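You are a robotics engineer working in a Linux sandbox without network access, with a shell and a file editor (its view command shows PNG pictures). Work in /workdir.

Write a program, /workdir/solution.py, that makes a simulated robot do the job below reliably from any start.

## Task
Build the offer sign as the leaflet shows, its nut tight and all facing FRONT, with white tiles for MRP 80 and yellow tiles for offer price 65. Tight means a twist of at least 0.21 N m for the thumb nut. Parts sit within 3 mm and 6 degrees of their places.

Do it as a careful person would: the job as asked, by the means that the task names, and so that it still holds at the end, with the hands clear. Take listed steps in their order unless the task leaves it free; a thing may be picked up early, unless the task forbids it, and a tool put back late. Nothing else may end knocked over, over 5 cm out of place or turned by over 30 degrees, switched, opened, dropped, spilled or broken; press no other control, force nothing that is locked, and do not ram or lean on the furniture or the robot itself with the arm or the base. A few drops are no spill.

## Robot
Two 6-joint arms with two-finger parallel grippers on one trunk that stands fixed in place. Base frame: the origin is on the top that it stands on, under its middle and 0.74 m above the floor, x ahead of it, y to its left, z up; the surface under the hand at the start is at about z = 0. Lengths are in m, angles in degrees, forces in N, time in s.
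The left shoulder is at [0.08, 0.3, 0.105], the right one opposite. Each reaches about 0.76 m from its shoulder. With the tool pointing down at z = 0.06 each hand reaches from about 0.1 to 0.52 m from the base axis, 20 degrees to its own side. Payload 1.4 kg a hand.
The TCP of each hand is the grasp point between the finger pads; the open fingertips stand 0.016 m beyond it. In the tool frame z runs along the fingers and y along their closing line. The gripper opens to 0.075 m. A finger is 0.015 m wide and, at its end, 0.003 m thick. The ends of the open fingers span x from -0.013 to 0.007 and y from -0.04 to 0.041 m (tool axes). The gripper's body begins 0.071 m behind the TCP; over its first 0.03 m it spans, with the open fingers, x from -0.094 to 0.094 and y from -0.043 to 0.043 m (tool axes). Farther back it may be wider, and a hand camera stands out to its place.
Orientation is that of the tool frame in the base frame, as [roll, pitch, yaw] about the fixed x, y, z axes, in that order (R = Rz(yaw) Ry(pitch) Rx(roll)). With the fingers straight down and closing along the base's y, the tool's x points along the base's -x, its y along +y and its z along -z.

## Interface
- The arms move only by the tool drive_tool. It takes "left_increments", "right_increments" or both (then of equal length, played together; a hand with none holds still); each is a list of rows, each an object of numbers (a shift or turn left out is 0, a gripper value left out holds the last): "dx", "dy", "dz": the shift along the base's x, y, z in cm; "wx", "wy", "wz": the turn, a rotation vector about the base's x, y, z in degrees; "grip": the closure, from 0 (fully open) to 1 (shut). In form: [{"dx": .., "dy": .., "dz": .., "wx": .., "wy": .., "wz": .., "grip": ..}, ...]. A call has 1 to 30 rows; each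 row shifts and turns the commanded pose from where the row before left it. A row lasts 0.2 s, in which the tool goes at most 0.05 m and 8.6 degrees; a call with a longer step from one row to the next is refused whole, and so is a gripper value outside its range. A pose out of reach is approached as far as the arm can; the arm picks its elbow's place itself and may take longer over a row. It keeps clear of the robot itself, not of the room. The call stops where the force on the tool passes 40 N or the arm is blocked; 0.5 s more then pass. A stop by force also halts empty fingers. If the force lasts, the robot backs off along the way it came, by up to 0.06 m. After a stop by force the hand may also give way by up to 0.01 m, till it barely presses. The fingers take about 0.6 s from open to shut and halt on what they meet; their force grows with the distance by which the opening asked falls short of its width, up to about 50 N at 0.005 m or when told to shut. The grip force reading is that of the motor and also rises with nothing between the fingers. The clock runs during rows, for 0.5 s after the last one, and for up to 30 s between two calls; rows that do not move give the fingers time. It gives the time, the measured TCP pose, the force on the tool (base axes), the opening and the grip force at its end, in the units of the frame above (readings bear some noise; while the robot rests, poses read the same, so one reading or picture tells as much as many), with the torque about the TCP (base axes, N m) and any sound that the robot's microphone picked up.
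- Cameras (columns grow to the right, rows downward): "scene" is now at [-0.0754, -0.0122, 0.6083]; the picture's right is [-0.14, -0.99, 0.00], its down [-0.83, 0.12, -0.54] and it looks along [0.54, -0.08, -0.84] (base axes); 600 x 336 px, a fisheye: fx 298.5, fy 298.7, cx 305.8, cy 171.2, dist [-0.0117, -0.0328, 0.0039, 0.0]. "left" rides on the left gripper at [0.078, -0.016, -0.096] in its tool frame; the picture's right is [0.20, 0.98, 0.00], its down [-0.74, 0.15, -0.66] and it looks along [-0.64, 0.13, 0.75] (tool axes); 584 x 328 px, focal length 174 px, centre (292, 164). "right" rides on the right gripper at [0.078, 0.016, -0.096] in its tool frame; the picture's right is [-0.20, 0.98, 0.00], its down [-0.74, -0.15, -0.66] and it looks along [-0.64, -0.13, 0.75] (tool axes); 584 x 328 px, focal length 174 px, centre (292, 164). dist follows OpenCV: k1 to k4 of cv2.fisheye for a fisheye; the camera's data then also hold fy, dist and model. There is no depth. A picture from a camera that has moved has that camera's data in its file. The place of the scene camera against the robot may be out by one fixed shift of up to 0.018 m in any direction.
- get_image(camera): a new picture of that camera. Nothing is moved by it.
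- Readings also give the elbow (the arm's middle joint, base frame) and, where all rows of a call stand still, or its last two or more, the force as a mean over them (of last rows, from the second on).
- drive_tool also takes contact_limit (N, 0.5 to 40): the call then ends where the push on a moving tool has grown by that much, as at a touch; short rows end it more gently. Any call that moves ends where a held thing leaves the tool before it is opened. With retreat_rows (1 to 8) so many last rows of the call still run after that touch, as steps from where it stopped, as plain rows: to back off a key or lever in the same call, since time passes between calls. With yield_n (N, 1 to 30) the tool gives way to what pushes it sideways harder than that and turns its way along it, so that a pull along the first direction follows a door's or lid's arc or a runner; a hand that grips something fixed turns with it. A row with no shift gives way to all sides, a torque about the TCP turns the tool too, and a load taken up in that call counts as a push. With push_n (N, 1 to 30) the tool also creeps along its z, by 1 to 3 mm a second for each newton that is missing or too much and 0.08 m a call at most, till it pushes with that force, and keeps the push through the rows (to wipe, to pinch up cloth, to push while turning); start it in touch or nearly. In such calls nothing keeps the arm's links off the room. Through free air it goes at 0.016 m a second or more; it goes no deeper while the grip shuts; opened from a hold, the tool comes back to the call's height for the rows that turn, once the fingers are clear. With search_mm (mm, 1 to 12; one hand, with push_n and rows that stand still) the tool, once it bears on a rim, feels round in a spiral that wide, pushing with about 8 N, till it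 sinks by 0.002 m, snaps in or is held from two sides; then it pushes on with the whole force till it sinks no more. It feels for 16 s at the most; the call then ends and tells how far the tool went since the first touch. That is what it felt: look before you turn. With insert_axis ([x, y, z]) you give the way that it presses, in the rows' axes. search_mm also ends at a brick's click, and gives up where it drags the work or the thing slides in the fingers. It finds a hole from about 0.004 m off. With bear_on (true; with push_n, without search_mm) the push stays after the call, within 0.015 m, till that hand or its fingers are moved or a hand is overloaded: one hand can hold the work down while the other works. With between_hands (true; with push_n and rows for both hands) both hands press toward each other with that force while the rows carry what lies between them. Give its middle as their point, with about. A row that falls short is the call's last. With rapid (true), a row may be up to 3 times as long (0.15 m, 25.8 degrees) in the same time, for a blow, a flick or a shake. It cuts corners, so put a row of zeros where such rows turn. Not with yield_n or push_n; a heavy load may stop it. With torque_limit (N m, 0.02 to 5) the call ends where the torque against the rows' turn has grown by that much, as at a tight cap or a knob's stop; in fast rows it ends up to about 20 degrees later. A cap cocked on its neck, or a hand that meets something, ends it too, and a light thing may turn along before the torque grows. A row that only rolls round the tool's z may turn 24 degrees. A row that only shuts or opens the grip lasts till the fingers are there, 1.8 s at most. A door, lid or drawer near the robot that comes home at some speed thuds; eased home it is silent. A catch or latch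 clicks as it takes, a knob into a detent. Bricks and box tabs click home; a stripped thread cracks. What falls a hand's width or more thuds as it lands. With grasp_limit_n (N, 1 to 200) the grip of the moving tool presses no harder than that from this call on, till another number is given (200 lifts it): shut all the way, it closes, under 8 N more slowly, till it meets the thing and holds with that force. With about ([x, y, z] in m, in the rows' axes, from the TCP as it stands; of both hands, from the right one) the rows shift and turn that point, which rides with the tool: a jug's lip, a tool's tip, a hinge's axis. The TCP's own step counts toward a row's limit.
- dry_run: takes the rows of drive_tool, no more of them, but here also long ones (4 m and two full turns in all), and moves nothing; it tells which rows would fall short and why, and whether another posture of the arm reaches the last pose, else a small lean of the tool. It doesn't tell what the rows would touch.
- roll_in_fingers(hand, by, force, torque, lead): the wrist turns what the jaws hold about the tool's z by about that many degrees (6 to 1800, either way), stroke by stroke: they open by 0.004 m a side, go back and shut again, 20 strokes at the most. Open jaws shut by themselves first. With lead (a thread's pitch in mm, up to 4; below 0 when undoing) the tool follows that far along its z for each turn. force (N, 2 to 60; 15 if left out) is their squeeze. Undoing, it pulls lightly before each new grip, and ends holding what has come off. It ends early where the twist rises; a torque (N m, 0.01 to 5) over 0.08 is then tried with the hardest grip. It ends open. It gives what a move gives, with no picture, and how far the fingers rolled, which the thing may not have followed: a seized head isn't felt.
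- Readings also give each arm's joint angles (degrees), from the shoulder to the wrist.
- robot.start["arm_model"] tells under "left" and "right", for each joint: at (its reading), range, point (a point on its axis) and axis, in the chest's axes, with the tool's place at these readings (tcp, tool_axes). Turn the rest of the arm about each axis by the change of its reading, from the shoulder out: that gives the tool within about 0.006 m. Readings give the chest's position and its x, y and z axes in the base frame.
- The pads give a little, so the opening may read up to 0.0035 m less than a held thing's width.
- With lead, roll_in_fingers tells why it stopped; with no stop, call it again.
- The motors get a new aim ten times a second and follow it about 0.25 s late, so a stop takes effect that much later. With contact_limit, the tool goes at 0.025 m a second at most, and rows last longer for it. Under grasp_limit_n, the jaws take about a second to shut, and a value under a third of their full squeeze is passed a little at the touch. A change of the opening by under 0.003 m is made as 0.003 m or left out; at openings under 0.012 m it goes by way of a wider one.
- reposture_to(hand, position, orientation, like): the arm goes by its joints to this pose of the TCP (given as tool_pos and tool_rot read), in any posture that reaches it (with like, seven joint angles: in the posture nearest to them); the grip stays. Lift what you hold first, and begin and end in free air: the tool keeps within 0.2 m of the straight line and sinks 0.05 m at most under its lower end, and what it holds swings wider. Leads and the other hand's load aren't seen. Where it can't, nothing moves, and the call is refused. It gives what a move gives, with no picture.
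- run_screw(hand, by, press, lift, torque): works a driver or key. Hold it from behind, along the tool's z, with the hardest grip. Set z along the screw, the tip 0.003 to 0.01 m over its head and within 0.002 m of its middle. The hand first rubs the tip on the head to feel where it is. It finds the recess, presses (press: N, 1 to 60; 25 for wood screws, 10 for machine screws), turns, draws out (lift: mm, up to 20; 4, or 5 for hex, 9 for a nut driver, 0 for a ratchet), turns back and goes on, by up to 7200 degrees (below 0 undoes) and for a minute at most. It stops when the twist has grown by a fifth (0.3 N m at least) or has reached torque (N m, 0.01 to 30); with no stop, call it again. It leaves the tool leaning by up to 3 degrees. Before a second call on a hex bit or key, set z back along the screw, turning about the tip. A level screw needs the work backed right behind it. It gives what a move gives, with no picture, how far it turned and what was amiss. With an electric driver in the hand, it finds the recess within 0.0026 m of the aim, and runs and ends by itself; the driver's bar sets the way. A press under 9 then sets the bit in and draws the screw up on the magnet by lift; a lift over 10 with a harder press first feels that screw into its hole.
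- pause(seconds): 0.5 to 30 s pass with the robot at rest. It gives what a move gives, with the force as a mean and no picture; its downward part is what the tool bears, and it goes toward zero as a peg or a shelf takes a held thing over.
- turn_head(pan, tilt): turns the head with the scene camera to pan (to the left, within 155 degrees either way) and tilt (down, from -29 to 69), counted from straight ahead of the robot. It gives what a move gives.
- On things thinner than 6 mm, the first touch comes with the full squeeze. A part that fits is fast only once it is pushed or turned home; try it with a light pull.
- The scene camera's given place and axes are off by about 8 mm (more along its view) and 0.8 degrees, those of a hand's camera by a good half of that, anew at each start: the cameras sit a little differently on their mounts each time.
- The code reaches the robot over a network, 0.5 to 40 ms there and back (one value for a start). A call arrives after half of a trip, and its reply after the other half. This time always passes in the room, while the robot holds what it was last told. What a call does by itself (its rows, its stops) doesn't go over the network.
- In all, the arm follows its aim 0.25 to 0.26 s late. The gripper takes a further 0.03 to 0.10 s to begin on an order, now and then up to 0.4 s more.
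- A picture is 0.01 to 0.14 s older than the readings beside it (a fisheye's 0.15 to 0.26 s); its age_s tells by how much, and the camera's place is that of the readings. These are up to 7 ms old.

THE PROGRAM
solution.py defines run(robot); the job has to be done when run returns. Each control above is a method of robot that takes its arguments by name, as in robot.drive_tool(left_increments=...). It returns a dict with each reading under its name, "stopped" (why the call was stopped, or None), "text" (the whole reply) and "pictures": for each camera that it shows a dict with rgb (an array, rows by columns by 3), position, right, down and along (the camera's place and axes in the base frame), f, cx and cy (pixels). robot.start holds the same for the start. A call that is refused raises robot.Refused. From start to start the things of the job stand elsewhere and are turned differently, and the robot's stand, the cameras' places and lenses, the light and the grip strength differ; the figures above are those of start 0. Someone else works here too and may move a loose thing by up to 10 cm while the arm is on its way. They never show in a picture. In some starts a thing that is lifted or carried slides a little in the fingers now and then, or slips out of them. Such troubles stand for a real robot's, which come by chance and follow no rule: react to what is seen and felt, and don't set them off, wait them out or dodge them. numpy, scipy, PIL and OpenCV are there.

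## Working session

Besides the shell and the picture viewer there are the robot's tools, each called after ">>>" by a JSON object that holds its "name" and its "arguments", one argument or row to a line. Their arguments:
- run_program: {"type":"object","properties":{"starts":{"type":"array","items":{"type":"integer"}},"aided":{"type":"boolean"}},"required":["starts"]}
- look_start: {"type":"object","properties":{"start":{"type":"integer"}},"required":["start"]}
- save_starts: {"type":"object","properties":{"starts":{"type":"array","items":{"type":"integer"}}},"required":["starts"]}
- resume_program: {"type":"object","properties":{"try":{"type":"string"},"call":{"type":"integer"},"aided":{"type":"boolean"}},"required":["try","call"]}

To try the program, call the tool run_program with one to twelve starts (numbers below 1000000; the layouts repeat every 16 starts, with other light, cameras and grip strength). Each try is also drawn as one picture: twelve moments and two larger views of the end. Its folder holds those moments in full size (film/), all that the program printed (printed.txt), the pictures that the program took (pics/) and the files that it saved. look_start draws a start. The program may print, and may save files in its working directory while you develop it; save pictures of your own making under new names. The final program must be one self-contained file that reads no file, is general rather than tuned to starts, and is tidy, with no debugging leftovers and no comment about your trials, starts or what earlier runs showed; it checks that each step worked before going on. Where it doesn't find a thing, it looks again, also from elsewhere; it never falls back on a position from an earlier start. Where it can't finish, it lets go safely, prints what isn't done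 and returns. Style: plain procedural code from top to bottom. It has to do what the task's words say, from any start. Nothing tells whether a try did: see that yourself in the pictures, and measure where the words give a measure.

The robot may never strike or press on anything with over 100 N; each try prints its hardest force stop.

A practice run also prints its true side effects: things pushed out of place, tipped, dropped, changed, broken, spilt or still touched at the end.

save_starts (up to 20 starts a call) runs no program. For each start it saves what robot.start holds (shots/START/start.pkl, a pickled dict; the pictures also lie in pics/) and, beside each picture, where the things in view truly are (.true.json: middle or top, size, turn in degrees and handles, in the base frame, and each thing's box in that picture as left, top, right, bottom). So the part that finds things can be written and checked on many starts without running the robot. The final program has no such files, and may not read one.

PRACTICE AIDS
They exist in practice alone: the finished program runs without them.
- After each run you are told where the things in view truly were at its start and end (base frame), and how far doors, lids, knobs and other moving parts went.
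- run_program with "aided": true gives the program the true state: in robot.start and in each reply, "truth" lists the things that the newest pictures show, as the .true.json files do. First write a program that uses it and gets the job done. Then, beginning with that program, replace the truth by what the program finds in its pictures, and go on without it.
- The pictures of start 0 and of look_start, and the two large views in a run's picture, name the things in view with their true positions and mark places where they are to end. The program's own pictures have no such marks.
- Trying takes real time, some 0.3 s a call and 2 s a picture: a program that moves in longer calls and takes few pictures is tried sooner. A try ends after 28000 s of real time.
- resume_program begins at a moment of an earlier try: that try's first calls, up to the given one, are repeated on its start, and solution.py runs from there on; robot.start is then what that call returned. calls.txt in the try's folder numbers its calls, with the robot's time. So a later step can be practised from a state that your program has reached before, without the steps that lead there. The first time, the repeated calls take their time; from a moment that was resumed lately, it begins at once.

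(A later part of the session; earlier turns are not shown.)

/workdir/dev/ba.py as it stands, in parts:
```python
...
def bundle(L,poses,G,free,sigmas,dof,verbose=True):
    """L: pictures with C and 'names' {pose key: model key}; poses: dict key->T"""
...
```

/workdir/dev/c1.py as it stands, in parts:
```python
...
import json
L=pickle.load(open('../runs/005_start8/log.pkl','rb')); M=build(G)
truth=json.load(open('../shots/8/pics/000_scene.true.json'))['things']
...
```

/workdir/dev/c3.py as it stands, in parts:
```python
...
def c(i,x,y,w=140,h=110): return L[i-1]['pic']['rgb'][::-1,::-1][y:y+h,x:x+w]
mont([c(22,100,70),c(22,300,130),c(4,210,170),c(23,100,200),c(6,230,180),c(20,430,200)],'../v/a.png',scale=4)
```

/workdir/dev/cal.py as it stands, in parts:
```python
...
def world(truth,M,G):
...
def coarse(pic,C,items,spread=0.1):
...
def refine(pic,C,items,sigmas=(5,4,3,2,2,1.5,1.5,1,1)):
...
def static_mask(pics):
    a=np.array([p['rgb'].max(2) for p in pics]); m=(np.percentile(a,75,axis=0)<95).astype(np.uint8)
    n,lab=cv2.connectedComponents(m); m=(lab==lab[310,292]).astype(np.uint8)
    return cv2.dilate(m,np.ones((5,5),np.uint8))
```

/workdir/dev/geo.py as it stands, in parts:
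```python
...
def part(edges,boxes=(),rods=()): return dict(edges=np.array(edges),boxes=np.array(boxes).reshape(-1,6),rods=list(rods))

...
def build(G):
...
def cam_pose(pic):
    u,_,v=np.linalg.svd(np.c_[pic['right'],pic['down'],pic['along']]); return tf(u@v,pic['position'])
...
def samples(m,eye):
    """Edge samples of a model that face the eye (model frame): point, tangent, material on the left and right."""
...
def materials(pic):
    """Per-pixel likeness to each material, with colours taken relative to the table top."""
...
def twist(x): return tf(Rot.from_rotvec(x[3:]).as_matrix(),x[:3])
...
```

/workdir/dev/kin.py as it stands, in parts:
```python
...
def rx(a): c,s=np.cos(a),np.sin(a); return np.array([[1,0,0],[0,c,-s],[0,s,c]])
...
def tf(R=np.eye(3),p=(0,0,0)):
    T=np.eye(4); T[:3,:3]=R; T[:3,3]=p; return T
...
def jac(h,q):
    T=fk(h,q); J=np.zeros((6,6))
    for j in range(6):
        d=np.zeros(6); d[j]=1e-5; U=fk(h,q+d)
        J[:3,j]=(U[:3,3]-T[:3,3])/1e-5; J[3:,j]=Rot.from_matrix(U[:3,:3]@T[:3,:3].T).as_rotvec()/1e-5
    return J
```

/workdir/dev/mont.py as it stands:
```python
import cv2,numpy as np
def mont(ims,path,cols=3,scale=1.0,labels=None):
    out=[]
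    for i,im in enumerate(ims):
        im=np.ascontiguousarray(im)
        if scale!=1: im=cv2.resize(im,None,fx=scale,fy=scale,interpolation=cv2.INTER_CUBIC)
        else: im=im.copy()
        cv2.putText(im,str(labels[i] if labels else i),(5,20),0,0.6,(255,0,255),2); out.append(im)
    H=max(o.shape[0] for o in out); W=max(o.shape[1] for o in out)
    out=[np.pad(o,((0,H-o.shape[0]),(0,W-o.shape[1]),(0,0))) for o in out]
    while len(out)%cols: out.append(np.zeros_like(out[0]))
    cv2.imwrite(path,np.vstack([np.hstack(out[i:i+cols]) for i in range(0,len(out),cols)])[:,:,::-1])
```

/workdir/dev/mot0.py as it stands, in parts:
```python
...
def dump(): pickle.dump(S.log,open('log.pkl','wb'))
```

View /workdir/v/a.png

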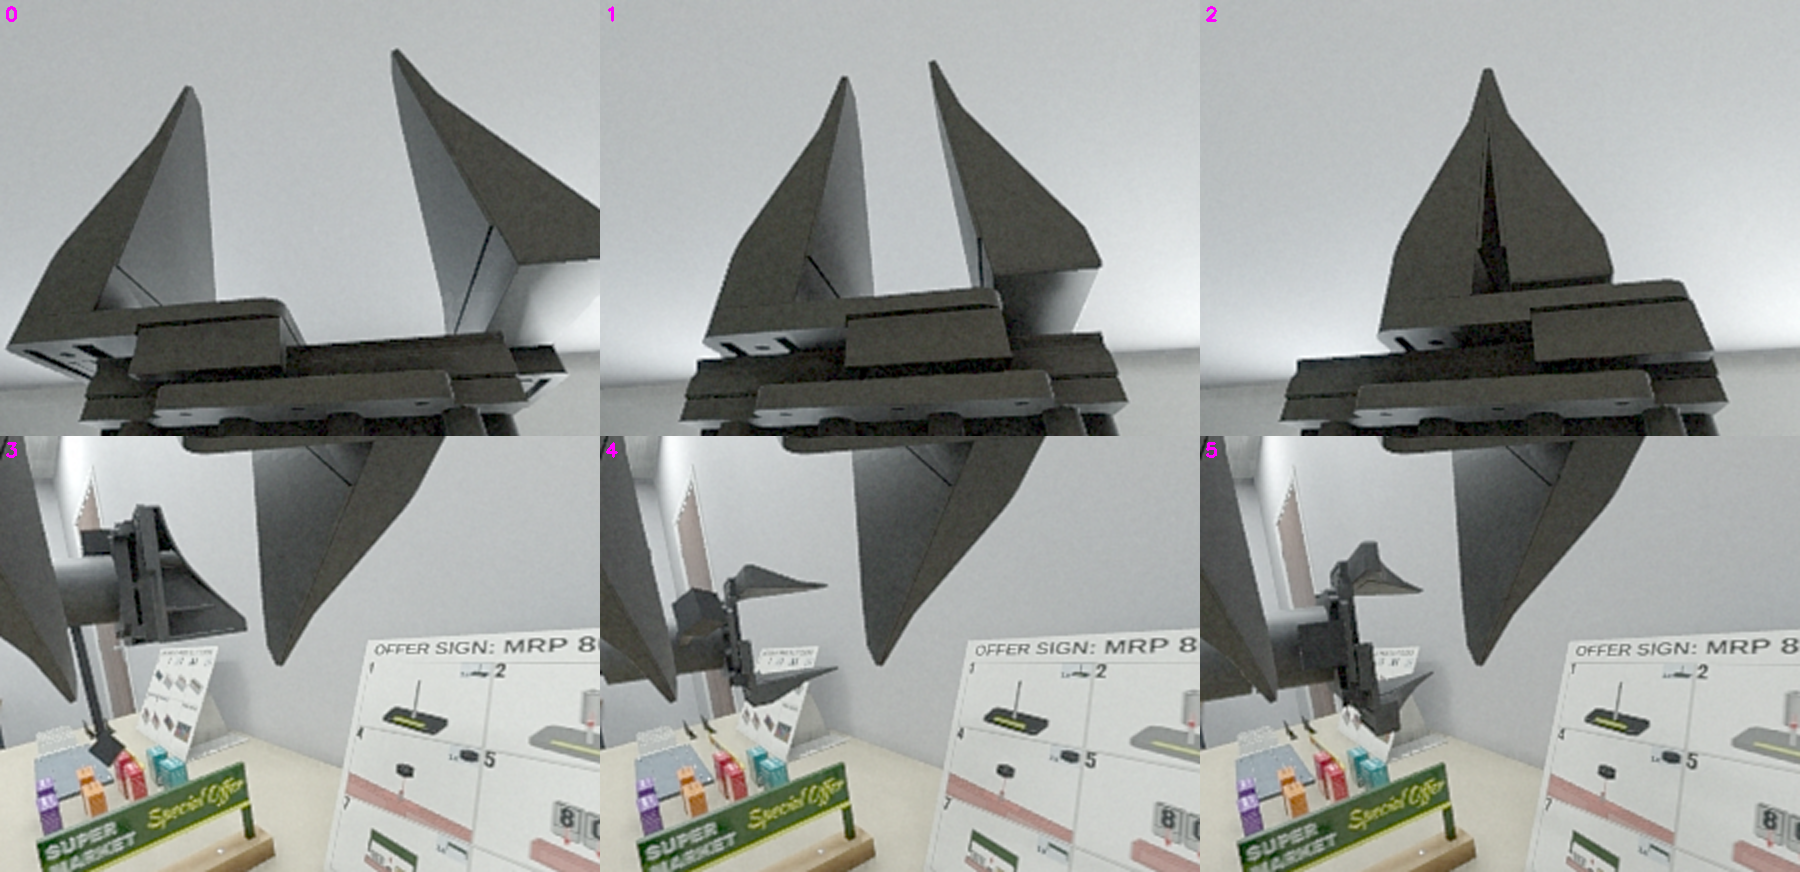

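```bash
mkdir -p /workdir/src; cd /workdir/src; cat > a_math.py <<'EOF'
"""Builds the offer sign: foot, column, price rail, thumb nut, four tiles and the header board.

One filter holds the arms' errors, the cameras' mounts and the poses of all parts, and is fed by
fitting edge models of the parts to each picture. Moves are planned against that estimate.
Lengths are in metres and angles in radians; a pose is a 4 x 4 matrix.
"""
from types import SimpleNamespace

import cv2
import numpy as np
from scipy.spatial.transform import Rotation

DEG = np.pi / 180
MM = 0.001
X, Y, Z = np.eye(3)


class Unfinished(Exception):
    """A step of the job could not be done."""


# ---------------------------------------------------------------- poses

def turn(axis, angle):
    """Pose that turns about base axis 0, 1 or 2; an array of angles gives an array of poses."""
    angle = np.asarray(angle, float)
    i, j = (axis + 1) % 3, (axis + 2) % 3
    pose = np.tile(np.eye(4), angle.shape + (1, 1))
    pose[..., i, i] = pose[..., j, j] = np.cos(angle)
    pose[..., j, i] = np.sin(angle)
    pose[..., i, j] = -np.sin(angle)
    return pose


def shift(x, y, z):
    pose = np.tile(np.eye(4), np.broadcast(x, y, z).shape + (1, 1))
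    pose[..., 0, 3], pose[..., 1, 3], pose[..., 2, 3] = x, y, z
    return pose


def inverse(pose):
    return np.linalg.inv(pose)


def apply(pose, points):
    return np.asarray(points) @ np.swapaxes(pose[..., :3, :3], -1, -2) + (
        pose[..., None, :3, 3] if np.ndim(points) > 1 else pose[..., :3, 3])


def from_twist(twist):
    pose = shift(*twist[:3])
    pose[:3, :3] = Rotation.from_rotvec(twist[3:]).as_matrix()
    return pose


def to_twist(pose):
    return np.r_[pose[:3, 3], Rotation.from_matrix(pose[:3, :3]).as_rotvec()]


def adjoint(pose):
    """Takes a twist given in the pose's own frame into its parent's frame."""
    rotation = pose[:3, :3]
    return np.block([[rotation, np.cross(pose[:3, 3], rotation.T).T], [np.zeros((3, 3)), rotation]])


def yaw_of(pose):
    return np.arctan2(pose[..., 1, 0], pose[..., 0, 0])


def wrap(angle):
    return (angle + np.pi) % (2 * np.pi) - np.pi


def ramp(value, zero, one):
    return np.clip((value - zero) / (one - zero), 0, 1)

EOF
cat > b_arm.py <<'EOF'
from a_math import *
# ---------------------------------------------------------------- arms
# Joints of both arms: azimuth, shoulder, elbow, wrist pitch, wrist lean, roll.

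HANDS = ("left", "right")
SIDE = {"left": 1, "right": -1}
OTHER = {"left": "right", "right": "left"}
BASE = {hand: shift(0.06, 0.3 * SIDE[hand], 0.105) for hand in HANDS}
SHOULDER, UPPER_ARM, FOREARM, WRIST = 0.02, 0.264, (0.245, 0.06), 0.074
DOWN = np.diag([-1.0, 1.0, -1.0, 1.0])
TOOL = DOWN @ shift(0.044, 0, 0.1663)
JOINT_LOW = np.array([-120, -50, 12, -80, -70, -117]) * DEG
JOINT_HIGH = np.array([120, 100, 150, 87.3, 70, 117]) * DEG
STICTION = np.array([0.35, 0.75, 0.75, 0.95, 0.7, 0.6]) * DEG

# An arm's errors: base twist, joint offsets, flex under its weight, backlash, play left by the last move.
ARM_SPREAD = np.r_[[3 * MM] * 3, [0.7 * DEG] * 3, np.array([1, 1, 1, 3, 3, 3]) * DEG,
                   np.array([0, 1, 1.5, 4, 4, 3]) * DEG, [0.15 * DEG] * 6, [0.1 * DEG] * 6]
ARM_MEAN = np.r_[np.zeros(12), np.array([0, 0.6, 0.9, 2, 2, 1]) * DEG, [0.1 * DEG] * 6, np.zeros(6)]
OFFSET, FLEX, LASH, PLAY = (slice(k, k + 6) for k in (6, 12, 18, 24))


def links(hand, q):
    """Poses of upper arm, forearm, wrist, hand and tool for one row or many rows of joint angles."""
    q = np.moveaxis(q, -1, 0)
    upper = BASE[hand] @ turn(2, q[0]) @ shift(SHOULDER, 0, 0) @ turn(1, q[1])
    fore = upper @ shift(0, 0, UPPER_ARM) @ turn(1, q[2] - np.pi / 2)
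    wrist = fore @ shift(FOREARM[0], 0, FOREARM[1]) @ turn(1, q[3] - np.pi / 2)
    stem = wrist @ shift(0, 0, -WRIST) @ turn(0, -q[4])
    return upper, fore, wrist, stem, stem @ turn(2, -q[5]) @ TOOL


def forward(hand, q):
    return links(hand, q)[-1]


def backward(hand, pose):
    """Joint angles for one or many tool poses; NaN where the arm is too short."""
    stem = inverse(BASE[hand]) @ pose @ inverse(TOOL)
    x, y, z = np.moveaxis(stem[..., :3, 3], -1, 0)
    azimuth = np.arctan2(y, x)
    axes = turn(2, -azimuth) @ stem
    pitch = np.arctan2(axes[..., 0, 2], axes[..., 2, 2])
    out, up = np.hypot(x, y) - SHOULDER + WRIST * np.sin(pitch), z + WRIST * np.cos(pitch)
    length = np.hypot(*FOREARM)
    cosine = (out ** 2 + up ** 2 - UPPER_ARM ** 2 - length ** 2) / (2 * UPPER_ARM * length)
    bend = np.arccos(np.where(np.abs(cosine) < 1, cosine, np.nan))
    shoulder = np.arctan2(out, up) - np.arctan2(length * np.sin(bend), UPPER_ARM + length * np.cos(bend))
    elbow = bend + np.arctan2(FOREARM[1], FOREARM[0])
    return np.stack([azimuth, shoulder, elbow, pitch + np.pi - shoulder - elbow,
                     np.arcsin(np.clip(axes[..., 1, 2], -1, 1)), np.arctan2(-axes[..., 1, 0], axes[..., 1, 1])], -1)


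def joint_room(q):
    """Least distance of any joint from its end, negative beyond it."""
    return np.nan_to_num(np.minimum(q - JOINT_LOW, JOINT_HIGH - q).min(-1), nan=-1.0)


def weight_levers(hand, q):
    """Lever arms with which the arm's weight loads each joint."""
    upper, fore, wrist, stem, tool = links(hand, q)
    middle = apply(tool, [-0.03, 0, -0.12])
    levers = [np.zeros(middle.shape[:-1])]
    for link, axis, sign in ((upper, 1, 1), (fore, 1, 1), (wrist, 1, 1), (stem, 0, -1), (stem, 2, -1)):
        levers.append(sign * np.cross(link[..., :3, axis], middle - link[..., :3, 3])[..., 2] * -1)
    forearm = 0.125 * np.cos(q[..., 1] + q[..., 2] - 104 * DEG)
    levers[1] = levers[1] + forearm + 0.16 * np.sin(q[..., 1])
    levers[2] = levers[2] + forearm
    return np.stack(levers, -1)


def base_error(hand, errors):
    return BASE[hand] @ from_twist(errors[:6]) @ inverse(BASE[hand])


def joint_errors(hand, arm, q):
    errors = arm.errors
    return errors[OFFSET] + errors[FLEX] * weight_levers(hand, q) - errors[LASH] * arm.slack + errors[PLAY]


def true_pose(s, hand, q):
    """Where the tool truly is when the motors read q."""
    arm = s.arms[hand]
    return base_error(hand, arm.errors) @ forward(hand, q + joint_errors(hand, arm, q))


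def motor_angles(s, hand, pose):
    """What the motors read when the tool truly is at the pose."""
    arm = s.arms[hand]
    q = backward(hand, inverse(base_error(hand, arm.errors)) @ pose)
    return q - joint_errors(hand, arm, q)


def joint_twists(hand, q):
    """Twist of the tool, in its own frame, for a turn of each joint."""
    upper, fore, wrist, stem, tool = links(hand, q)
    to_tool = inverse(tool)
    joints = ((BASE[hand], 5, 1), (upper, 4, 1), (fore, 4, 1), (wrist, 4, 1), (stem, 3, -1), (stem, 5, -1))
    return np.stack([sign * adjoint(to_tool @ link)[:, axis] for link, axis, sign in joints], 1)

EOF
cat > c_parts.py <<'EOF'
from b_arm import *
# ---------------------------------------------------------------- parts
# Each part stands on z = 0 of its own frame and faces -y. A row of edges holds a point, its
# tangent, the normals of the faces to its left and right, and their materials.

RED, YELLOW, GREEN, WOOD, DARK, PALE, HOLE, METAL = range(8)
FOOT_TOP, ROD_TOP = 0.016, 0.136
COLUMN_HEIGHT, RAIL_HEIGHT, NUT_HEIGHT, TILE_HEIGHT, HEADER_HEIGHT = 0.07, 0.034, 0.016, 0.062, 0.13
SLOT_X, LEG_X = (-0.094, -0.052, 0.052, 0.094), 0.126
RACK_FLOOR, RACK_TOP, STAND_TOP = 0.006, 0.022, 0.028
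RACK_PLACES = [(x, y) for y in (-0.035, 0.035) for x in (-0.05, 0, 0.05)]


def line(start, end, left, right, materials, count):
    start, end = np.array(start, float), np.array(end, float)
    tangent = (end - start) / np.linalg.norm(end - start)
    return [np.r_[start + (end - start) * t, tangent, left, right, materials]
            for t in np.linspace(0, 1, count + 2)[1:-1]]


def rectangle(x, y, width, depth):
    return np.array([[-1, -1], [1, -1], [1, 1], [-1, 1]]) * [width / 2, depth / 2] + [x, y]


def outline(corners, z, normal, materials, counts, printed=False):
    edges = []
    for k, (a, b) in enumerate(zip(corners, np.roll(corners, -1, 0))):
        side = normal if printed else np.cross(np.r_[b - a, 0] / np.linalg.norm(b - a), normal)
        edges += line(np.r_[a, z], np.r_[b, z], normal, side, materials, counts[k % 2])
    return edges


def block(x, width, depth, low, high, material, counts, top=True, bottom=True):
    corners, both = rectangle(x, 0, width, depth), (material, material)
    edges = outline(corners, high, Z, both, counts) if top else []
    edges += outline(corners[::-1], low, -Z, both, counts) if bottom else []
    for corner, left, right in zip(corners, (-X, -Y, X, Y), (-Y, X, Y, -X)):
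        edges += line(np.r_[corner, low], np.r_[corner, high], left, right, both, counts[2])
    return edges


def ring(centre, radius, normal, outward, materials, count, start=0.0, sweep=2 * np.pi):
    spokes = [np.array([np.cos(a), np.sin(a), 0]) for a in start + (np.arange(count) + 0.5) / count * sweep]
    return [np.r_[centre + radius * u, np.cross(normal, outward * u), normal, outward * u, materials] for u in spokes]


def box(x, width, depth, low, high):
    return [x - width / 2, -depth / 2, low, x + width / 2, depth / 2, high]


def model(edges, boxes=(), rods=(), creases=True):
    """Rods are upright cylinders on the part's axis: radius, bottom, top, material, samples."""
    return SimpleNamespace(edges=np.array(edges), boxes=np.reshape(boxes, (-1, 6)), rods=rods, creases=creases)


def foot_model():
    x, y, radius, dark = 0.0614, 0.0364, 0.0182, (DARK, DARK)
    edges = outline(rectangle(0, -0.038, 0.09, 0.02), FOOT_TOP, Z, (YELLOW, DARK), (14, 6), printed=True)
    for normal, z in ((Z, 0.0155), (-Z, 0.0026)):
        for k, corner in enumerate(((x, y), (-x, y), (-x, -y), (x, -y))):
            edges += ring(np.r_[corner, z], radius, normal, 1, dark, 4, k * np.pi / 2, np.pi / 2)
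        for out, half, far, count in ((X, y, x, 10), (-X, y, x, 10), (Y, x, y, 16), (-Y, x, y, 16)):
            along, middle = np.cross(normal, out) * half, out * (far + radius) + z * Z
            edges += line(middle - along, middle + along, normal, out, dark, count)
    boxes = [box(0, 0.134, 0.109, 0.003, 0.0155), box(0, 0.159, 0.084, 0.003, 0.0155)]
    return model(edges, boxes, [(0.004, FOOT_TOP, ROD_TOP, METAL, 16)], creases=False)


def rail_model():
    edges = block(0, 0.276, 0.028, 0, RAIL_HEIGHT, RED, (40, 5, 5))
    for x in SLOT_X:
        edges += outline(rectangle(x, 0, 0.0375, 0.0135)[::-1], RAIL_HEIGHT, Z, (RED, HOLE), (6, 3))
    for x in (-LEG_X, LEG_X):
        edges += outline(rectangle(x, 0, 0.0135, 0.0135)[::-1], RAIL_HEIGHT, Z, (RED, HOLE), (3, 3))
    edges += ring(RAIL_HEIGHT * Z, 0.0047, Z, -1, (RED, HOLE), 10)
    return model(edges, box(0, 0.276, 0.028, 0, RAIL_HEIGHT))


def header_model():
    low, stripe = 0.071, 0.0767
    edges = block(0, 0.2605, 0.012, stripe, HEADER_HEIGHT, GREEN, (40, 2, 9), bottom=False)
    for side in (-1, 1):
        face, along = side * 0.006 * Y, side * X
        edges += line(face - 0.13 * along + stripe * Z, face + 0.13 * along + stripe * Z,
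                      side * Y, side * Y, (YELLOW, GREEN), 30)
        edges += line(face + 0.118 * along + low * Z, face - 0.118 * along + low * Z,
                      side * Y, -Z, (YELLOW, GREEN), 30)
        edges += block(side * LEG_X, 0.012, 0.012, 0, low, GREEN, (3, 3, 12), top=False)
    legs = [box(side * LEG_X, 0.012, 0.012, 0, low) for side in (-1, 1)]
    return model(edges, [box(0, 0.2605, 0.012, low, HEADER_HEIGHT)] + legs)


def column_model():
    top = COLUMN_HEIGHT * Z
    edges = ring(top, 0.013, Z, 1, (PALE, METAL), 24) + ring(top, 0.0045, Z, -1, (PALE, HOLE), 14)
    edges += ring(0 * Z, 0.013, -Z, 1, (METAL, METAL), 20)
    return model(edges, rods=[(0.013, 0, COLUMN_HEIGHT, METAL, 14)])


def nut_model():
    top = NUT_HEIGHT * Z
    edges = ring(top, 0.0157, Z, 1, (DARK, DARK), 24) + ring(top, 0.0041, Z, -1, (DARK, HOLE), 10)
    edges += ring(0.004 * Z, 0.0157, -Z, 1, (DARK, DARK), 24)
    return model(edges, rods=[(0.0157, 0.004, NUT_HEIGHT, DARK, 3)])


def block_model(width, depth, height, material, counts):
    return model(block(0, width, depth, 0, height, material, counts), box(0, width, depth, 0, height))


MODELS = {
    "foot": foot_model(), "rail": rail_model(), "header": header_model(),
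    "column": column_model(), "nut": nut_model(),
    "white": block_model(0.036, 0.012, TILE_HEIGHT, PALE, (7, 3, 12)),
    "yellow": block_model(0.036, 0.012, TILE_HEIGHT, YELLOW, (7, 3, 12)),
    "rack": block_model(0.165, 0.115, RACK_TOP, WOOD, (20, 14, 4)),
    "stand": block_model(0.3, 0.04, STAND_TOP, WOOD, (30, 6, 4)),
}

EOF
cat > e_pic.py <<'EOF'
from d_hand import *
# ---------------------------------------------------------------- pictures

EDGE_BIAS = 0.2  # pixels by which blur moves an edge toward its darker side


def project(pic, points):
    """Pixels of points given in the camera's frame."""
    x, y, z = np.moveaxis(points, -1, 0)
    if pic.dist is None:
        scale = 1 / np.maximum(z, MM)
    else:
        radius = np.hypot(x, y) + 1e-12
        angle = np.arctan2(radius, z)
        scale = angle * np.polyval(pic.dist, angle ** 2) / radius
    return np.stack([x * scale, y * scale], -1) * pic.focal + pic.centre


def sight_lines(pic, pixels):
    """Directions, in the camera's frame, in which the pixels look."""
    flat = (pixels - pic.centre) / pic.focal
    if pic.dist is None:
        return np.concatenate([flat, np.ones_like(flat[..., :1])], -1)
    angle = radius = np.linalg.norm(flat, axis=-1, keepdims=True) + 1e-12
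    for _ in range(8):
        angle = radius / np.polyval(pic.dist, angle ** 2)
    return np.concatenate([flat * np.sin(angle) / radius, np.cos(angle)], -1)


def sample(image, pixels):
    pixels = pixels.astype(np.float32)
    return cv2.remap(image, pixels[..., 0], pixels[..., 1], cv2.INTER_LINEAR, borderMode=cv2.BORDER_REPLICATE)


def in_frame(pic, points, margin=3):
    pixels = project(pic, points)
    return (points[..., 2] > 0.02) & (pixels > margin).all(-1) & (pixels < pic.size - 1 - margin).all(-1)


def table_colour(pic, eye):
    """Colour of the bare table top, or None where too little of it shows."""
    rows, columns = np.mgrid[2:pic.size[1]:5, 2:pic.size[0]:5]
    lines = sight_lines(pic, np.stack([columns, rows], -1)) @ eye[:3, :3].T
    spots = eye[:3, 3] - lines * eye[2, 3] / np.minimum(lines[..., 2:], -0.001)
    colours = pic.rgb[rows, columns]
    bright = colours.max(-1)
    bare = (np.abs(spots[..., :2] - [0.26, 0]) < [0.26, 0.42]).all(-1) & (bright > 80) & (colours.min(-1) > 0.68 * bright)
    return np.median(colours[bare], 0) if bare.sum() > 150 else None


def material_maps(colours):
    """Likeness to each material of colours that are given relative to the table top's."""
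    r, g, b = np.moveaxis(colours, -1, 0)
    top = colours.max(-1)
    r_g, g_b, r_b = (r - g) / (top + 0.06), (g - b) / (top + 0.06), (r - b) / (top + 0.06)
    maps = np.ones(top.shape + (8,), np.float32)
    maps[..., RED] = ramp(r_g, 0.22, 0.42) * ramp(g_b, 0.17, 0.08)
    maps[..., YELLOW] = ramp(np.minimum(r_b, g_b), 0.35, 0.55) * ramp(r_g, 0.2, 0.1) * ramp(top, 0.25, 0.4)
    maps[..., GREEN] = ramp(np.minimum(-r_g, g_b), 0.08, 0.22) * ramp(top, 0.85, 0.6)
    maps[..., WOOD] = ramp(r_b, 0.12, 0.25) * ramp(r_g, 0.05, 0.12) * ramp(r_g, 0.45, 0.35) * ramp(g_b, 0.03, 0.08)
    maps[..., DARK] = ramp(top, 0.72, 0.48) * ramp(np.maximum(r_b, g_b), 0.2, 0.08)
    maps[..., PALE] = ramp(np.maximum(r_b, g_b), 0.02, -0.08) * ramp(top, 0.45, 0.7)
    return maps


def facing_edges(part, eye):
    """The part's edges that face an eye in its frame: point, tangent, material on the left and on the right.

    The right material is -1 on the part's outline, where something else lies behind the edge.
    """
    edges = part.edges
    view = eye - edges[:, :3]
    view /= np.linalg.norm(view, axis=1, keepdims=True)
    left, right = (edges[:, 6:9] * view).sum(1), (edges[:, 9:12] * view).sum(1)
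    left_seen, right_seen, rim = left > 0.02, right > 0.02, edges[:, 13] == HOLE
    crease = (np.minimum(left, right) > 0.1) & (part.creases | (edges[:, 12] != edges[:, 13]))
    keep = np.where(rim, left > 0.15, (left_seen != right_seen) | crease)
    rows = [np.c_[edges[:, :3], edges[:, 3:6] * np.where(left_seen, 1, -1)[:, None],
                  np.where(left_seen, edges[:, 12], edges[:, 13]), np.where(crease | rim, edges[:, 13], -1)][keep]]
    distance = np.hypot(eye[0], eye[1])
    for radius, low, high, material, count in part.rods:
        for side in (-1, 1) if distance > 1.2 * radius else ():
            angle = np.arctan2(eye[1], eye[0]) + side * np.arccos(radius / distance)
            rows += [[radius * np.cos(angle), radius * np.sin(angle), z, 0, 0, side, material, -1]
                     for z in np.linspace(low, high, count + 2)[1:-1]]
    return np.vstack(rows)


def hides(part, eye, points, grow):
    """Which of the points the part hides from the eye, all in the part's frame."""
    lines = points - eye
    lines[np.abs(lines) < 1e-9] = 1e-9
    spans = []
    for solid in part.boxes:
        a, b = (solid[:3] - grow - eye) / lines, (solid[3:] + grow - eye) / lines
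        spans.append((np.minimum(a, b).max(1), np.maximum(a, b).min(1)))
    for radius, low, high, _, _ in part.rods:
        flat = (lines[:, :2] ** 2).sum(1)
        middle = -(lines[:, :2] @ eye[:2]) / flat
        half = np.sqrt(np.maximum(middle ** 2 - (eye[:2] @ eye[:2] - (radius + grow) ** 2) / flat, 0))
        a, b = (low - grow - eye[2]) / lines[:, 2], (high + grow - eye[2]) / lines[:, 2]
        spans.append((np.maximum(middle - half, np.minimum(a, b)), np.minimum(middle + half, np.maximum(a, b))))
    hidden = np.zeros(len(points), bool)
    for enter, leave in spans:
        hidden |= (enter < leave) & (enter < 1) & (leave > 0)
    return hidden


def find_edges(pic, edges, spread):
    """Looks along each edge sample's normal for the step that suits its materials: offset and trust."""
    reach = int(5 * max(0.8, spread.max())) + 5
    steps = np.arange(-reach, reach + 1) * 0.5
    at = edges.pixel[:, None] + steps[:, None] * edges.normal[:, None]
    along = edges.normal[:, None, ::-1] * [1, -1]
    colours = sum(sample(pic.rgb, at + k * along) for k in (-1, 0, 1)) / 3
    maps = np.concatenate([sample(pic.maps[..., :4], at), sample(pic.maps[..., 4:], at)], -1)
    each = np.arange(len(at))
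    left, right = maps[each, :, edges.left], maps[each, :, edges.right]
    change = colours[:, 6:-4] - colours[:, 4:-6]
    strength = np.linalg.norm(change, axis=2)
    beyond = np.select(
        [edges.right[:, None] == HOLE, edges.right[:, None] >= 0, edges.left[:, None] == METAL],
        [change[..., 0] < 0, np.maximum(right[:, 9:-1], right[:, 8:-2]), 1.0],
        1 - 0.85 * np.minimum(left[:, 9:-1], left[:, 8:-2]))
    trust = np.maximum(left[:, 1:-9], left[:, 2:-8]) * beyond * strength / (strength + 14)
    trust[:, 1:-1] *= (strength[:, 1:-1] >= strength[:, :-2]) & (strength[:, 1:-1] > strength[:, 2:])
    trust[:, [0, -1]] = 0
    strongest = cv2.dilate(strength, np.ones((1, 9), np.uint8)) + 1e-6
    rank = trust * (strength / strongest) ** 2 * np.exp(-0.5 * (steps[5:-5] / spread[:, None]) ** 2)
    best = np.clip(rank.argmax(1), 1, rank.shape[1] - 2)
    a, b, c = (strength[each, best + k] for k in (-1, 0, 1))
    offset = steps[5:-5][best] + 0.25 * np.clip((a - c) / np.minimum(a - 2 * b + c, -1e-6), -1, 1)
    offset += EDGE_BIAS * np.sign(change[each, best].sum(1))
    return offset, trust[each, best] * (rank[each, best] > 0.01)

EOF
cat > d_hand.py <<'EOF'
from c_parts import *
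EOF
cd ../dev; cat > f1.py <<'EOF'
from ba import *
import json
from scipy.optimize import least_squares
np.set_printoptions(precision=2,suppress=True,linewidth=200)
_,_,G2=pickle.load(open('B8b.pkl','rb')); G.update(G2); M=build(G)
A=pickle.load(open('../runs/006_start12/log.pkl','rb'))
truth=json.load(open('../shots/12/pics/000_scene.true.json'))['things']
L=[l for l in A if l['tag']=='cal']; it=world(truth,M,G); it['header']=('header',tf(rx(np.radians(3.4)),[0.385,0.2259,0.006]))
poses={k:T for k,(m,T) in it.items()}; items=[(M[k],T) for k,T in it.values()]
for l in L:
    pic=l['pic']; materials(pic); h=l['cam']; w=l['r'][h+'_width']
    ws=sorted([x for x in A if x['tag']=='wall' and x['cam']==h],key=lambda x:abs(x['r'][h+'_width']-w))[0]
    pic['mask']=cv2.dilate(static_mask([ws['pic']]),np.ones((7,7),np.uint8))
    C0=cam_pose(pic); C=coarse(pic,C0,items); l['C'],n,N,sd,cov=refine(pic,C,items); l['names']={k:m for k,(m,T) in it.items()}
    print(n,N,end='; ')
def dof(k):
    e=1e-6
    if k=='rack': return [e]*6
    if k=='header' or k[0]=='t': return [1e-3,1e-3,e,0.03,0.003,0.02]
    if k in('nut','column'): return [1e-3,1e-3,e,e,e,e]
    return [1e-3,1e-3,e,e,e,0.02]
bundle(L,poses,G,[k for k in G if k not in('rack_x','stand_y')],(2,1.5,1,1,1),dof)
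pickle.dump((L,poses,G),open('B12.pkl','wb'))
EOF
python3 f1.py | head -3; cat > f2.py <<'EOF'
import sys,pickle; sys.path.insert(0,'../src')
from c_parts import *
from scipy.optimize import least_squares
np.set_printoptions(precision=2,suppress=True,linewidth=200)
def rq(r,h):
    T=shift(*r[h+'_tool_pos']); T[:3,:3]=Rotation.from_euler('xyz',r[h+'_tool_rot'],degrees=True).as_matrix(); return backward(h,T)
def mount(h):
    T=shift(0.0783,-0.0162*SIDE[h],-0.0962); u,_,v=np.linalg.svd(np.array([[0.204*SIDE[h],-0.7384,-0.6428],[0.979,0.1543*SIDE[h],0.1335*SIDE[h]],[0,-0.6565,0.7543]])); T[:3,:3]=u@v; return T
out={}
for f in('B8b','B12'):
  L,poses,G=pickle.load(open(f+'.pkl','rb'))
  for h in HANDS:
    S=[l for l in L if l['cam']==h]; Q=[rq(l['r'],h) for l in S]; sl=[np.tanh((l['qc'][h]-q)/0.003) for l,q in zip(S,Q)]
    def res(x,raw=False):
        o=[]
        for l,q,k in zip(S,Q,sl):
            s=SimpleNamespace(arms={h:SimpleNamespace(errors=ARM_MEAN+np.r_[x[:24],np.zeros(6)]*ARM_SPREAD,slack=k)})
            o.append(to_twist(inverse(true_pose(s,h,q)@mount(h)@from_twist(x[24:]*np.r_[[3*MM]*3,[0.3*DEG]*3]))@l['C']))
        o=np.array(o)/np.r_[[MM]*3,[DEG]*3]
        return o if raw else np.r_[(o/[.4,.4,.4,.1,.1,.1]).ravel(),x]
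    R=least_squares(res,np.zeros(30),loss='soft_l1',f_scale=2); x=R.x; e=(ARM_MEAN+np.r_[x[:24],np.zeros(6)]*ARM_SPREAD)/np.r_[[MM]*3,[DEG]*27]; sd=np.sqrt(np.diag(np.linalg.inv(R.jac.T@R.jac)))
    print(f,h,'rms',np.sqrt((res(x,True)**2).mean(0)),'\n base',e[:6],'off',e[6:12],'\n flex',e[12:18],'lash',e[18:24],'\n mount',x[24:]*[3,3,3,.3,.3,.3],sd[24:]*[3,3,3,.3,.3,.3])
    out[f,h]=mount(h)@from_twist(x[24:]*np.r_[[3*MM]*3,[0.3*DEG]*3])
pickle.dump(out,open('mounts.pkl','wb'))
EOF
python3 f2.py
```

```text
453 525; 775 887; 548 758; 595 641; 507 541; 395 560; 444 546; 782 933; 501 624; 687 814; 447 573; 481 556; 576 624; 471 567; 905 1072; 385 474; 403 459; 396 462; 764 878; 447 502; 471 587; 890 1032; 474 571; 817 917; 672 740; 557 599; 530 593; 417 437; inliers 0.8582877565386906 rms 0.22142186849943252 bias -0.12172288228061057
foot_z 2.48(0.15), nut_z 4.09(0.15), foot_h 15.69(0.09), foot_r 18.24(0.19), lab_w 90.78(0.12), lab_h 20.49(0.09), lab_y -38.06(0.06), rod_r 3.89(0.02), foot_w 159.05(0.12), foot_d 109.05(0.10), slot1 52.09(0.07), slot2 94.21(0.08), slot_w 37.29(0.09), slot_d 13.23(0.07), leg_x 126.23(0.08), end_w 13.27(0.11), end_d 13.15(0.12), hole_r 4.48(0.06), rail_w 275.66(0.17), rail_d 27.62(0.05), rail_h 33.73(0.06), board_z 71.10(0.12), stripe 5.76(0.12), leg_w 11.22(0.17), leg_d 11.59(0.19), head_w 262.06(0.22), head_h 128.16(0.12), rack_w 165.15(0.14), rack_d 115.22(0.11), rack_h 21.76(0.09), stand_w 299.79(0.24), stand_d 39.74(0.10), stand_h 27.60(0.09), bore_r 4.24(0.03), col_r 12.97(0.02), nut_r 15.49(0.03), nut_hole 3.93(0.06), nut_h 15.82(0.10), tile_w 35.73(0.05), tile_d 11.74(0.04), tile_h 61.81(0.07)
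foot [209.7  83.    0. ] [ -0.   0. 142.]
B8b left rms [0.82 0.29 0.61 0.18 0.14 0.09] 
 base [14.6  -6.38 -1.3  -0.06 -0.73 -0.16] off [-0.33  0.21  0.    3.16 -3.09  2.74] 
 flex [0.   0.72 1.09 4.3  3.33 1.07] lash [0.04 0.06 0.03 0.1  0.07 0.05] 
 mount [ 1.    4.67 -3.45  0.51  0.1   0.09] [0.69 0.61 0.46 0.06 0.2  0.23]
B8b right rms [0.23 0.21 0.15 0.06 0.06 0.06] 
 base [ 1.28 -0.67 -0.54  0.06 -0.98  0.05] off [0.1  0.28 0.17 0.14 0.52 2.07] 
 flex [0.   0.81 0.42 4.38 5.53 0.9 ] lash [0.16 0.08 0.02 0.06 0.18 0.04] 
 mount [ 0.43  2.92 -5.66 -0.22  0.    0.01] [0.65 0.44 0.36 0.04 0.19 0.22]
B12 left rms [0.27 0.29 0.22 0.04 0.04 0.05] 
 base [ 5.29 -1.64 -0.32 -0.2  -0.58 -0.3 ] off [-0.63  0.04 -0.09  1.15 -3.57 -1.49] 
 flex [0.   0.59 1.31 1.73 7.44 1.61] lash [0.17 0.03 0.01 0.01 0.06 0.03] 
 mount [ 5.06  4.69  9.67  0.44 -0.2  -0.36] [0.7  0.47 0.52 0.04 0.23 0.26]
B12 right rms [0.18 0.16 0.16 0.06 0.06 0.05] 
 base [ 6.15 -0.81  1.19 -0.03 -1.09  0.12] off [0.25 0.15 0.67 0.57 1.16 1.87] 
 flex [0.   1.13 1.14 4.95 7.02 0.76] lash [0.16 0.04 0.02 0.02 0.08 0.06] 
 mount [-2.56 -1.87  4.01  0.33  0.12  0.21] [0.68 0.36 0.35 0.04 0.21 0.24]
```

```bash
cd /workdir/dev; cat > f3.py <<'EOF'
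import sys,pickle; sys.path.insert(0,'../src')
from e_pic import *
np.set_printoptions(precision=1,suppress=True,linewidth=200)
Mo=pickle.load(open('mounts.pkl','rb'))['B12','right']
pic=SimpleNamespace(dist=None,focal=np.array([173.6]*2),centre=np.array([291.5,163.5]))
def tri(side,obs):
    A=np.zeros((3,3)); b=np.zeros(3)
    for w,u,v in obs:
        d=Mo[:3,:3]@sight_lines(pic,np.array([(u+.5)/2-.5+150,(v+.5)/2-.5+110])); d/=np.linalg.norm(d); o=Mo[:3,3]-[0,side*w/2,0]
        P=np.eye(3)-np.outer(d,d); A+=P; b+=P@o
    return np.linalg.solve(A,b)*1e3
for n,side,obs in (('tip',-1,[(.075,187,87),(.03,244,77),(0,286,69)]),('tip',1,[(.075,397,50),(.03,335,61),(0,289,69)]),('fartip',-1,[(.075,193,90),(.03,249,79)]),('farkink',-1,[(.075,202,108),(.03,254,98)]),
 ('okink',-1,[(.075,163,122),(.03,226,112),(0,272,116)]),('okink',1,[(.075,438,95),(.03,361,106),(0,308,113)]),('ocorner',-1,[(.075,60,245),(.03,138,243),(0,201,240)]),('ocorner',1,[(.03,486,227),(0,402,235)]),
 ('obase',-1,[(.075,8,347),(.03,106,338),(0,180,330)]),('obase',1,[(.03,502,266),(0,413,274)]),('inner',-1,[(.075,118,265),(.03,208,257)]),('inner',1,[(.075,492,228),(.03,379,238)]),('ibase',-1,[(.075,95,308),(.03,193,299)]),('ibase',1,[(.075,519,263),(.03,392,276)])):
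    print(n,side,tri(side,obs))
for side,w,u,v in((-1,.075,215,300),(-1,.075,202,108),(-1,.075,193,90),(-1,.075,208,200),(1,.075,447,333),(1,.075,393,78),(1,.075,419,200),(1,.075,392,55)):
    d=Mo[:3,:3]@sight_lines(pic,np.array([(u+.5)/2-.5+150,(v+.5)/2-.5+110])); o=Mo[:3,3]-[0,side*w/2,0]; print('on inner plane',side,(o-d*o[1]/d[1])*1e3)
EOF
python3 f3.py
```

```text
tip -1 [ 8.3  0.1 10.9]
tip 1 [ 8.5  1.9 10.6]
fartip -1 [ 4.3  0.3 14.4]
farkink -1 [-7.8 -1.2 17.9]
okink -1 [ 6.9 -5.  -7.4]
okink 1 [  8.    7.  -14.2]
ocorner -1 [  7.3 -21.2 -49.4]
ocorner 1 [ 13.2  23.  -58.1]
obase -1 [  7.4 -21.6 -69.5]
obase 1 [ 11.1  23.3 -64.4]
inner -1 [  5.2  -4.2 -53.8]
inner 1 [  6.    4.2 -54.5]
ibase -1 [  5.7  -5.8 -63. ]
ibase 1 [  8.1   4.9 -63. ]
on inner plane -1 [-47.3   0.  -42.8]
on inner plane -1 [-6.   0.  15.1]
on inner plane -1 [ 3.7  0.  14.8]
on inner plane -1 [-26.9   0.  -14.6]
on inner plane 1 [-51.2   0.  -56.7]
on inner plane 1 [-2.9  0.  10.1]
on inner plane 1 [-27.9   0.  -24.9]
on inner plane 1 [ 6.2  0.  11.4]
```

```bash
cd /workdir/src; cat > d_hand.py <<'EOF'
from c_parts import *
# ---------------------------------------------------------------- the hands' own shape

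OPEN = 0.075
# A finger's corners with its pad on y = 0: the outer edge from the tip, the pad's near and far edge.
FINGER_OUTER = np.array([[7, 2.5, 11], [7, 5.5, -9], [7, 21.5, -51], [7, 22, -66]]) * MM
FINGER_NEAR = np.array([[7, 0.3, 11], [6, 4.2, -54]]) * MM
FINGER_FAR = np.array([[-5, 0, 14], [-47, 0, -47]]) * MM
FINGER_HULL = np.vstack([FINGER_OUTER, np.array(
    [[7, 0, 16], [-9, 0, 16], [-9, 3, 16], [7, 0, -66], [-62, 0, -66], [-62, 22, -66]]) * MM])
BODY_HULL = np.array([[x, y, z] for x in (-94, 12) for y in (-52, 52) for z in (-64, -110)]) * MM


def finger_model(side):
    """Edges of the finger on that side of the tool's y."""
    flip, dark, edges = np.array([1, side, 1]), (DARK, DARK), []
    for a, b, left, right, count in ((FINGER_OUTER[1], FINGER_OUTER[0], X, Y + 0.2 * Z, 8),
                                     (FINGER_OUTER[2], FINGER_OUTER[1], X, Y + 0.4 * Z, 16),
                                     (FINGER_FAR[1], FINGER_FAR[0], -Y, Z - X, 24)):
        start, end = (a, b) if side * (1 if left is X else 1) < 0 else (b, a)
        edges += line(start * flip, end * flip, left * flip, right * flip, dark, count)
    return model(edges, creases=False)


def camera_mount(hand):
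    axes = [[0.204 * SIDE[hand], -0.7384, -0.6428], [0.979, 0.1543 * SIDE[hand], 0.1335 * SIDE[hand]], [0, -0.6565, 0.7543]]
    mount = shift(0.0783, -0.0162 * SIDE[hand], -0.0962)
    mount[:3, :3] = Rotation.from_matrix(axes).as_matrix()
    return mount

EOF
cd ../dev; cat > f4.py <<'EOF'
import sys,pickle; sys.path.insert(0,'../src')
from e_pic import *
import d_hand
from mont import mont
from scipy.optimize import least_squares
np.set_printoptions(precision=2,suppress=True,linewidth=200)
Mo=pickle.load(open('mounts.pkl','rb'))
A=[(l,('B12',l['cam'])) for l in pickle.load(open('../runs/006_start12/log.pkl','rb')) if l['tag']=='wall']
B=pickle.load(open('../runs/005_start8/log.pkl','rb')); A+=[(B[i],('B8b',B[i]['cam'])) for i in(6,13,11,25,28,19)]
keys=list(Mo)
def mk(l):
    p=SimpleNamespace(dist=None,focal=np.array([173.6]*2),centre=np.array([291.5,163.5]),rgb=l['pic']['rgb'].astype(np.float32),size=np.array([584,328]))
    p.maps=material_maps(cv2.GaussianBlur(p.rgb,(0,0),0.6)/np.array([165,160,140],np.float32)); return p
pics=[mk(l) for l,k in A]
v0=np.r_[d_hand.FINGER_OUTER[:3].ravel(),d_hand.FINGER_FAR.ravel()]
def rows(x,i):
    l,k=A[i]; v=v0+x[:15]*MM; d_hand.FINGER_OUTER[:3]=v[:9].reshape(3,3); d_hand.FINGER_FAR[:]=v[9:].reshape(2,3)
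    C=Mo[k]@from_twist(x[15+6*keys.index(k):][:6]*np.r_[[MM]*3,[DEG]*3]); out=[]
    for side in(-1,1):
        T=inverse(C)@shift(0,side*l['r'][k[1]+'_width']/2,0); m=finger_model(side); e=m.edges
        out.append((apply(T,e[:,:3]),apply(T,e[:,:3]+1e-4*e[:,3:6]),(((inverse(T)[:3,3]-e[:,:3])*e[:,6:9]).sum(1)>0.004)&((l['r'][k[1]+'_width']>0.02)|(e[:,6]>0.5))))
    P,Q,ok=[np.concatenate(z) for z in zip(*out)]; uv=project(pics[i],P); t=project(pics[i],Q)-uv; t/=np.linalg.norm(t,axis=1)[:,None]
    return uv,np.c_[-t[:,1],t[:,0]],ok
x=np.zeros(39)
for sg in(3,2,1.5,1,1):
    Ms=[]
    for i in range(len(A)):
        uv,n,ok=rows(x,i); d,w=find_edges(pics[i],SimpleNamespace(pixel=uv,normal=n,left=np.full(len(uv),DARK),right=np.full(len(uv),-1)),np.full(len(uv),sg)); Ms.append((uv+n*d[:,None],n,w*ok))
    def res(x): return np.concatenate([((rows(x,i)[0]-p)*n).sum(1)*np.sqrt(w)/0.5 for i,(p,n,w) in enumerate(Ms)]+[x[:15]/[1,3,.5,1,3,3,1,3,.5,3,.3,1,3,.3,1],x[15:]/np.tile([.7,.5,.5,.05,.2,.2],4)])
    x=least_squares(res,x,loss='soft_l1',max_nfev=4).x
r=res(x); print((v0/MM+x[:15]).reshape(-1,3),x[15:].reshape(-1,6),keys,np.sqrt(np.mean(r[r!=0]**2))*0.5,[round(w.mean(),2) for p,n,w in Ms])
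ims=[]
for i in(0,2,5,7,10,13):
    im=cv2.resize(A[i][0]['pic']['rgb'],None,fx=2,fy=2); uv,n,ok=rows(x,i)
    for p in uv[ok]: cv2.circle(im,tuple(((p*2+.5)*16).astype(int)),16,(0,255,255),-1,cv2.LINE_AA,4)
    l,k=A[i]; C=Mo[k]@from_twist(x[15+6*keys.index(k):][:6]*np.r_[[MM]*3,[DEG]*3])
    for P in [FINGER_HULL*[1,sd,1]+[0,sd*l['r'][k[1]+'_width']/2,0] for sd in(-1,1)]+[BODY_HULL]:
        cv2.polylines(im,[cv2.convexHull((project(pics[i],apply(inverse(C),P))*2).astype(np.int32))],True,(255,0,0))
    ims.append(im[220:,280:900])
mont(ims,'../v/a.png')
EOF
python3 f4.py
```

```text
[[  4.86  -0.63  10.89]
 [  7.51   0.68  -9.87]
 [  7.52  22.19 -50.91]
 [ -6.47  -0.09  14.64]
 [-51.57   1.43 -44.28]] [[-0.29  2.81 -2.54 -0.01 -0.09 -0.56]
 [-0.13 -0.69 -0.66 -0.01  0.04  0.72]
 [ 0.56 -1.2  -0.6  -0.13 -0.06 -0.09]
 [-0.37 -2.09  0.04  0.   -0.04  0.19]] [('B8b', 'left'), ('B8b', 'right'), ('B12', 'left'), ('B12', 'right')] 0.3966313455363065 [np.float32(0.43), np.float32(0.4), np.float32(0.43), np.float32(0.11), np.float32(0.01), np.float32(0.46), np.float32(0.45), np.float32(0.29), np.float32(0.12), np.float32(0.01), np.float32(0.46), np.float32(0.37), np.float32(0.35), np.float32(0.41), np.float32(0.38), np.float32(0.26)]
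```

View /workdir/v/a.png

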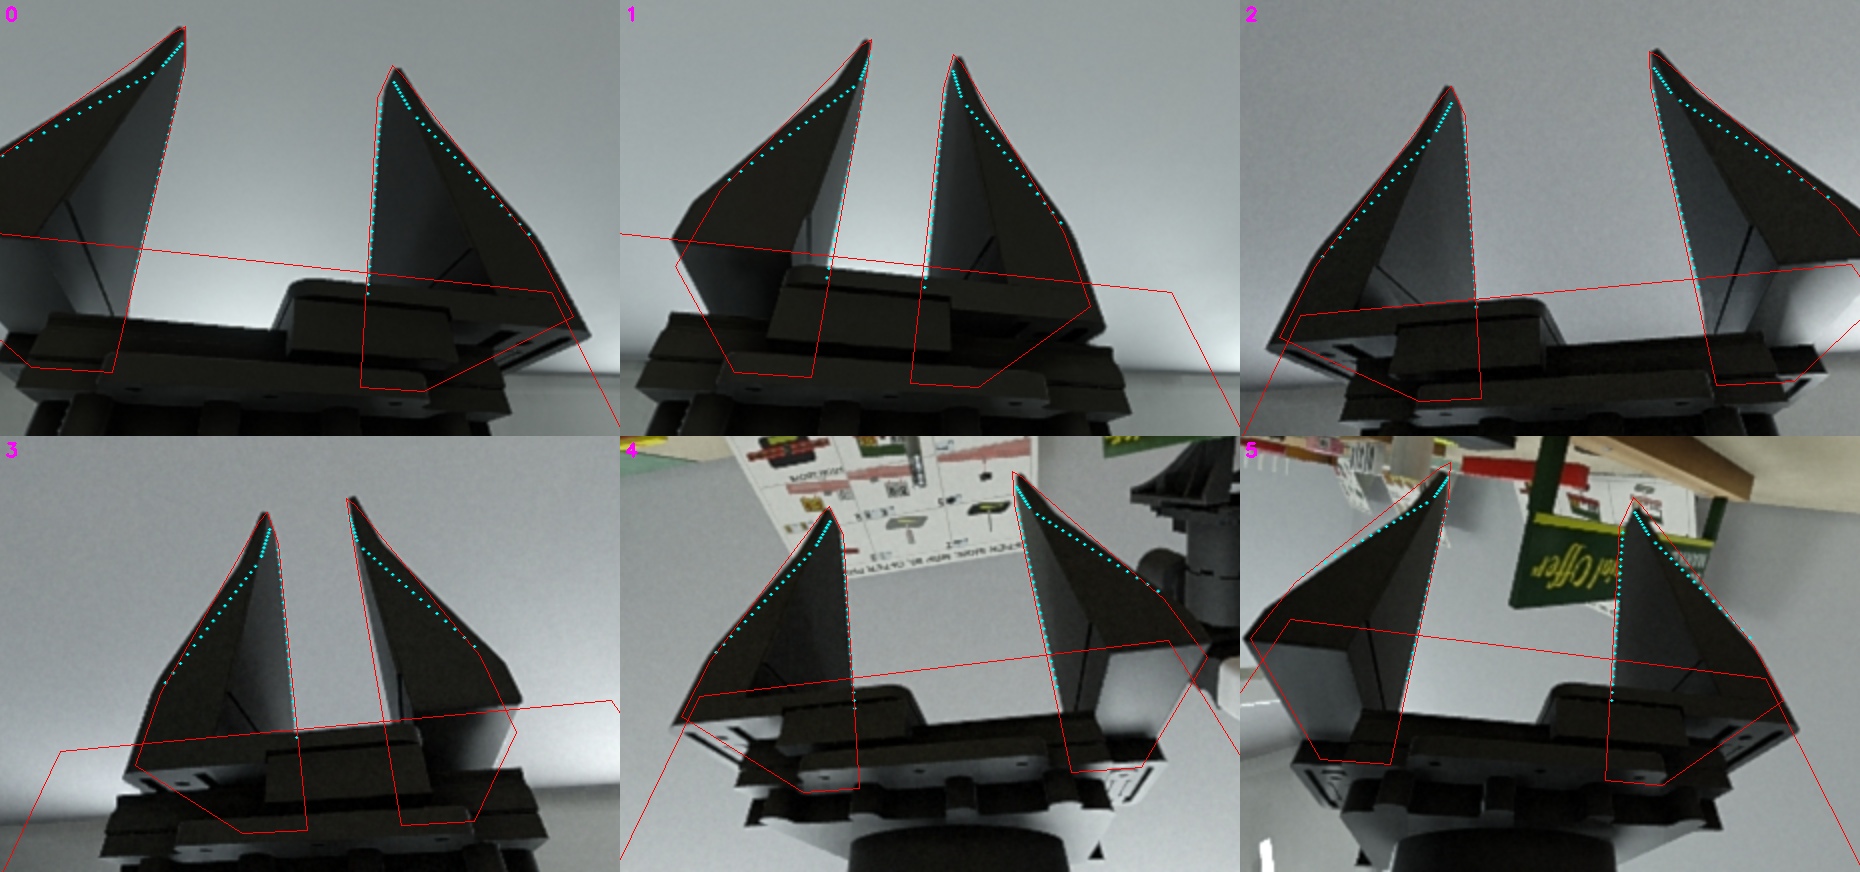

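```bash
cd /workdir/dev; python3 - <<'EOF'
p='../src/d_hand.py'; t=open(p).read()
t=t.replace("(FINGER_FAR[1], FINGER_FAR[0], -Y, Z - X, 24)","(FINGER_FAR[0], FINGER_FAR[1], -Y, Z - X, 24)").replace("start, end = (a, b) if side * (1 if left is X else 1) < 0 else (b, a)","start, end = (a, b)[::side]")
open(p,'w').write(t)
EOF
python3 f4.py
```

```text
[[  6.85   3.    11.  ]
 [  7.36   6.98 -13.22]
 [  7.48  22.62 -50.99]
 [ -5.69  -0.56  13.91]
 [-59.1    2.44 -46.49]] [[-0.07  0.27 -0.7  -0.01 -0.05 -0.15]
 [-0.34 -0.15  0.07  0.01  0.12  0.19]
 [ 0.79 -0.04  0.11  0.01 -0.25  0.02]
 [-0.91  0.13  0.42  0.    0.29 -0.1 ]] [('B8b', 'left'), ('B8b', 'right'), ('B12', 'left'), ('B12', 'right')] 0.3659317333476596 [np.float32(0.86), np.float32(0.81), np.float32(0.79), np.float32(0.45), np.float32(0.46), np.float32(0.87), np.float32(0.85), np.float32(0.69), np.float32(0.45), np.float32(0.46), np.float32(0.79), np.float32(0.69), np.float32(0.59), np.float32(0.7), np.float32(0.61), np.float32(0.41)]
```

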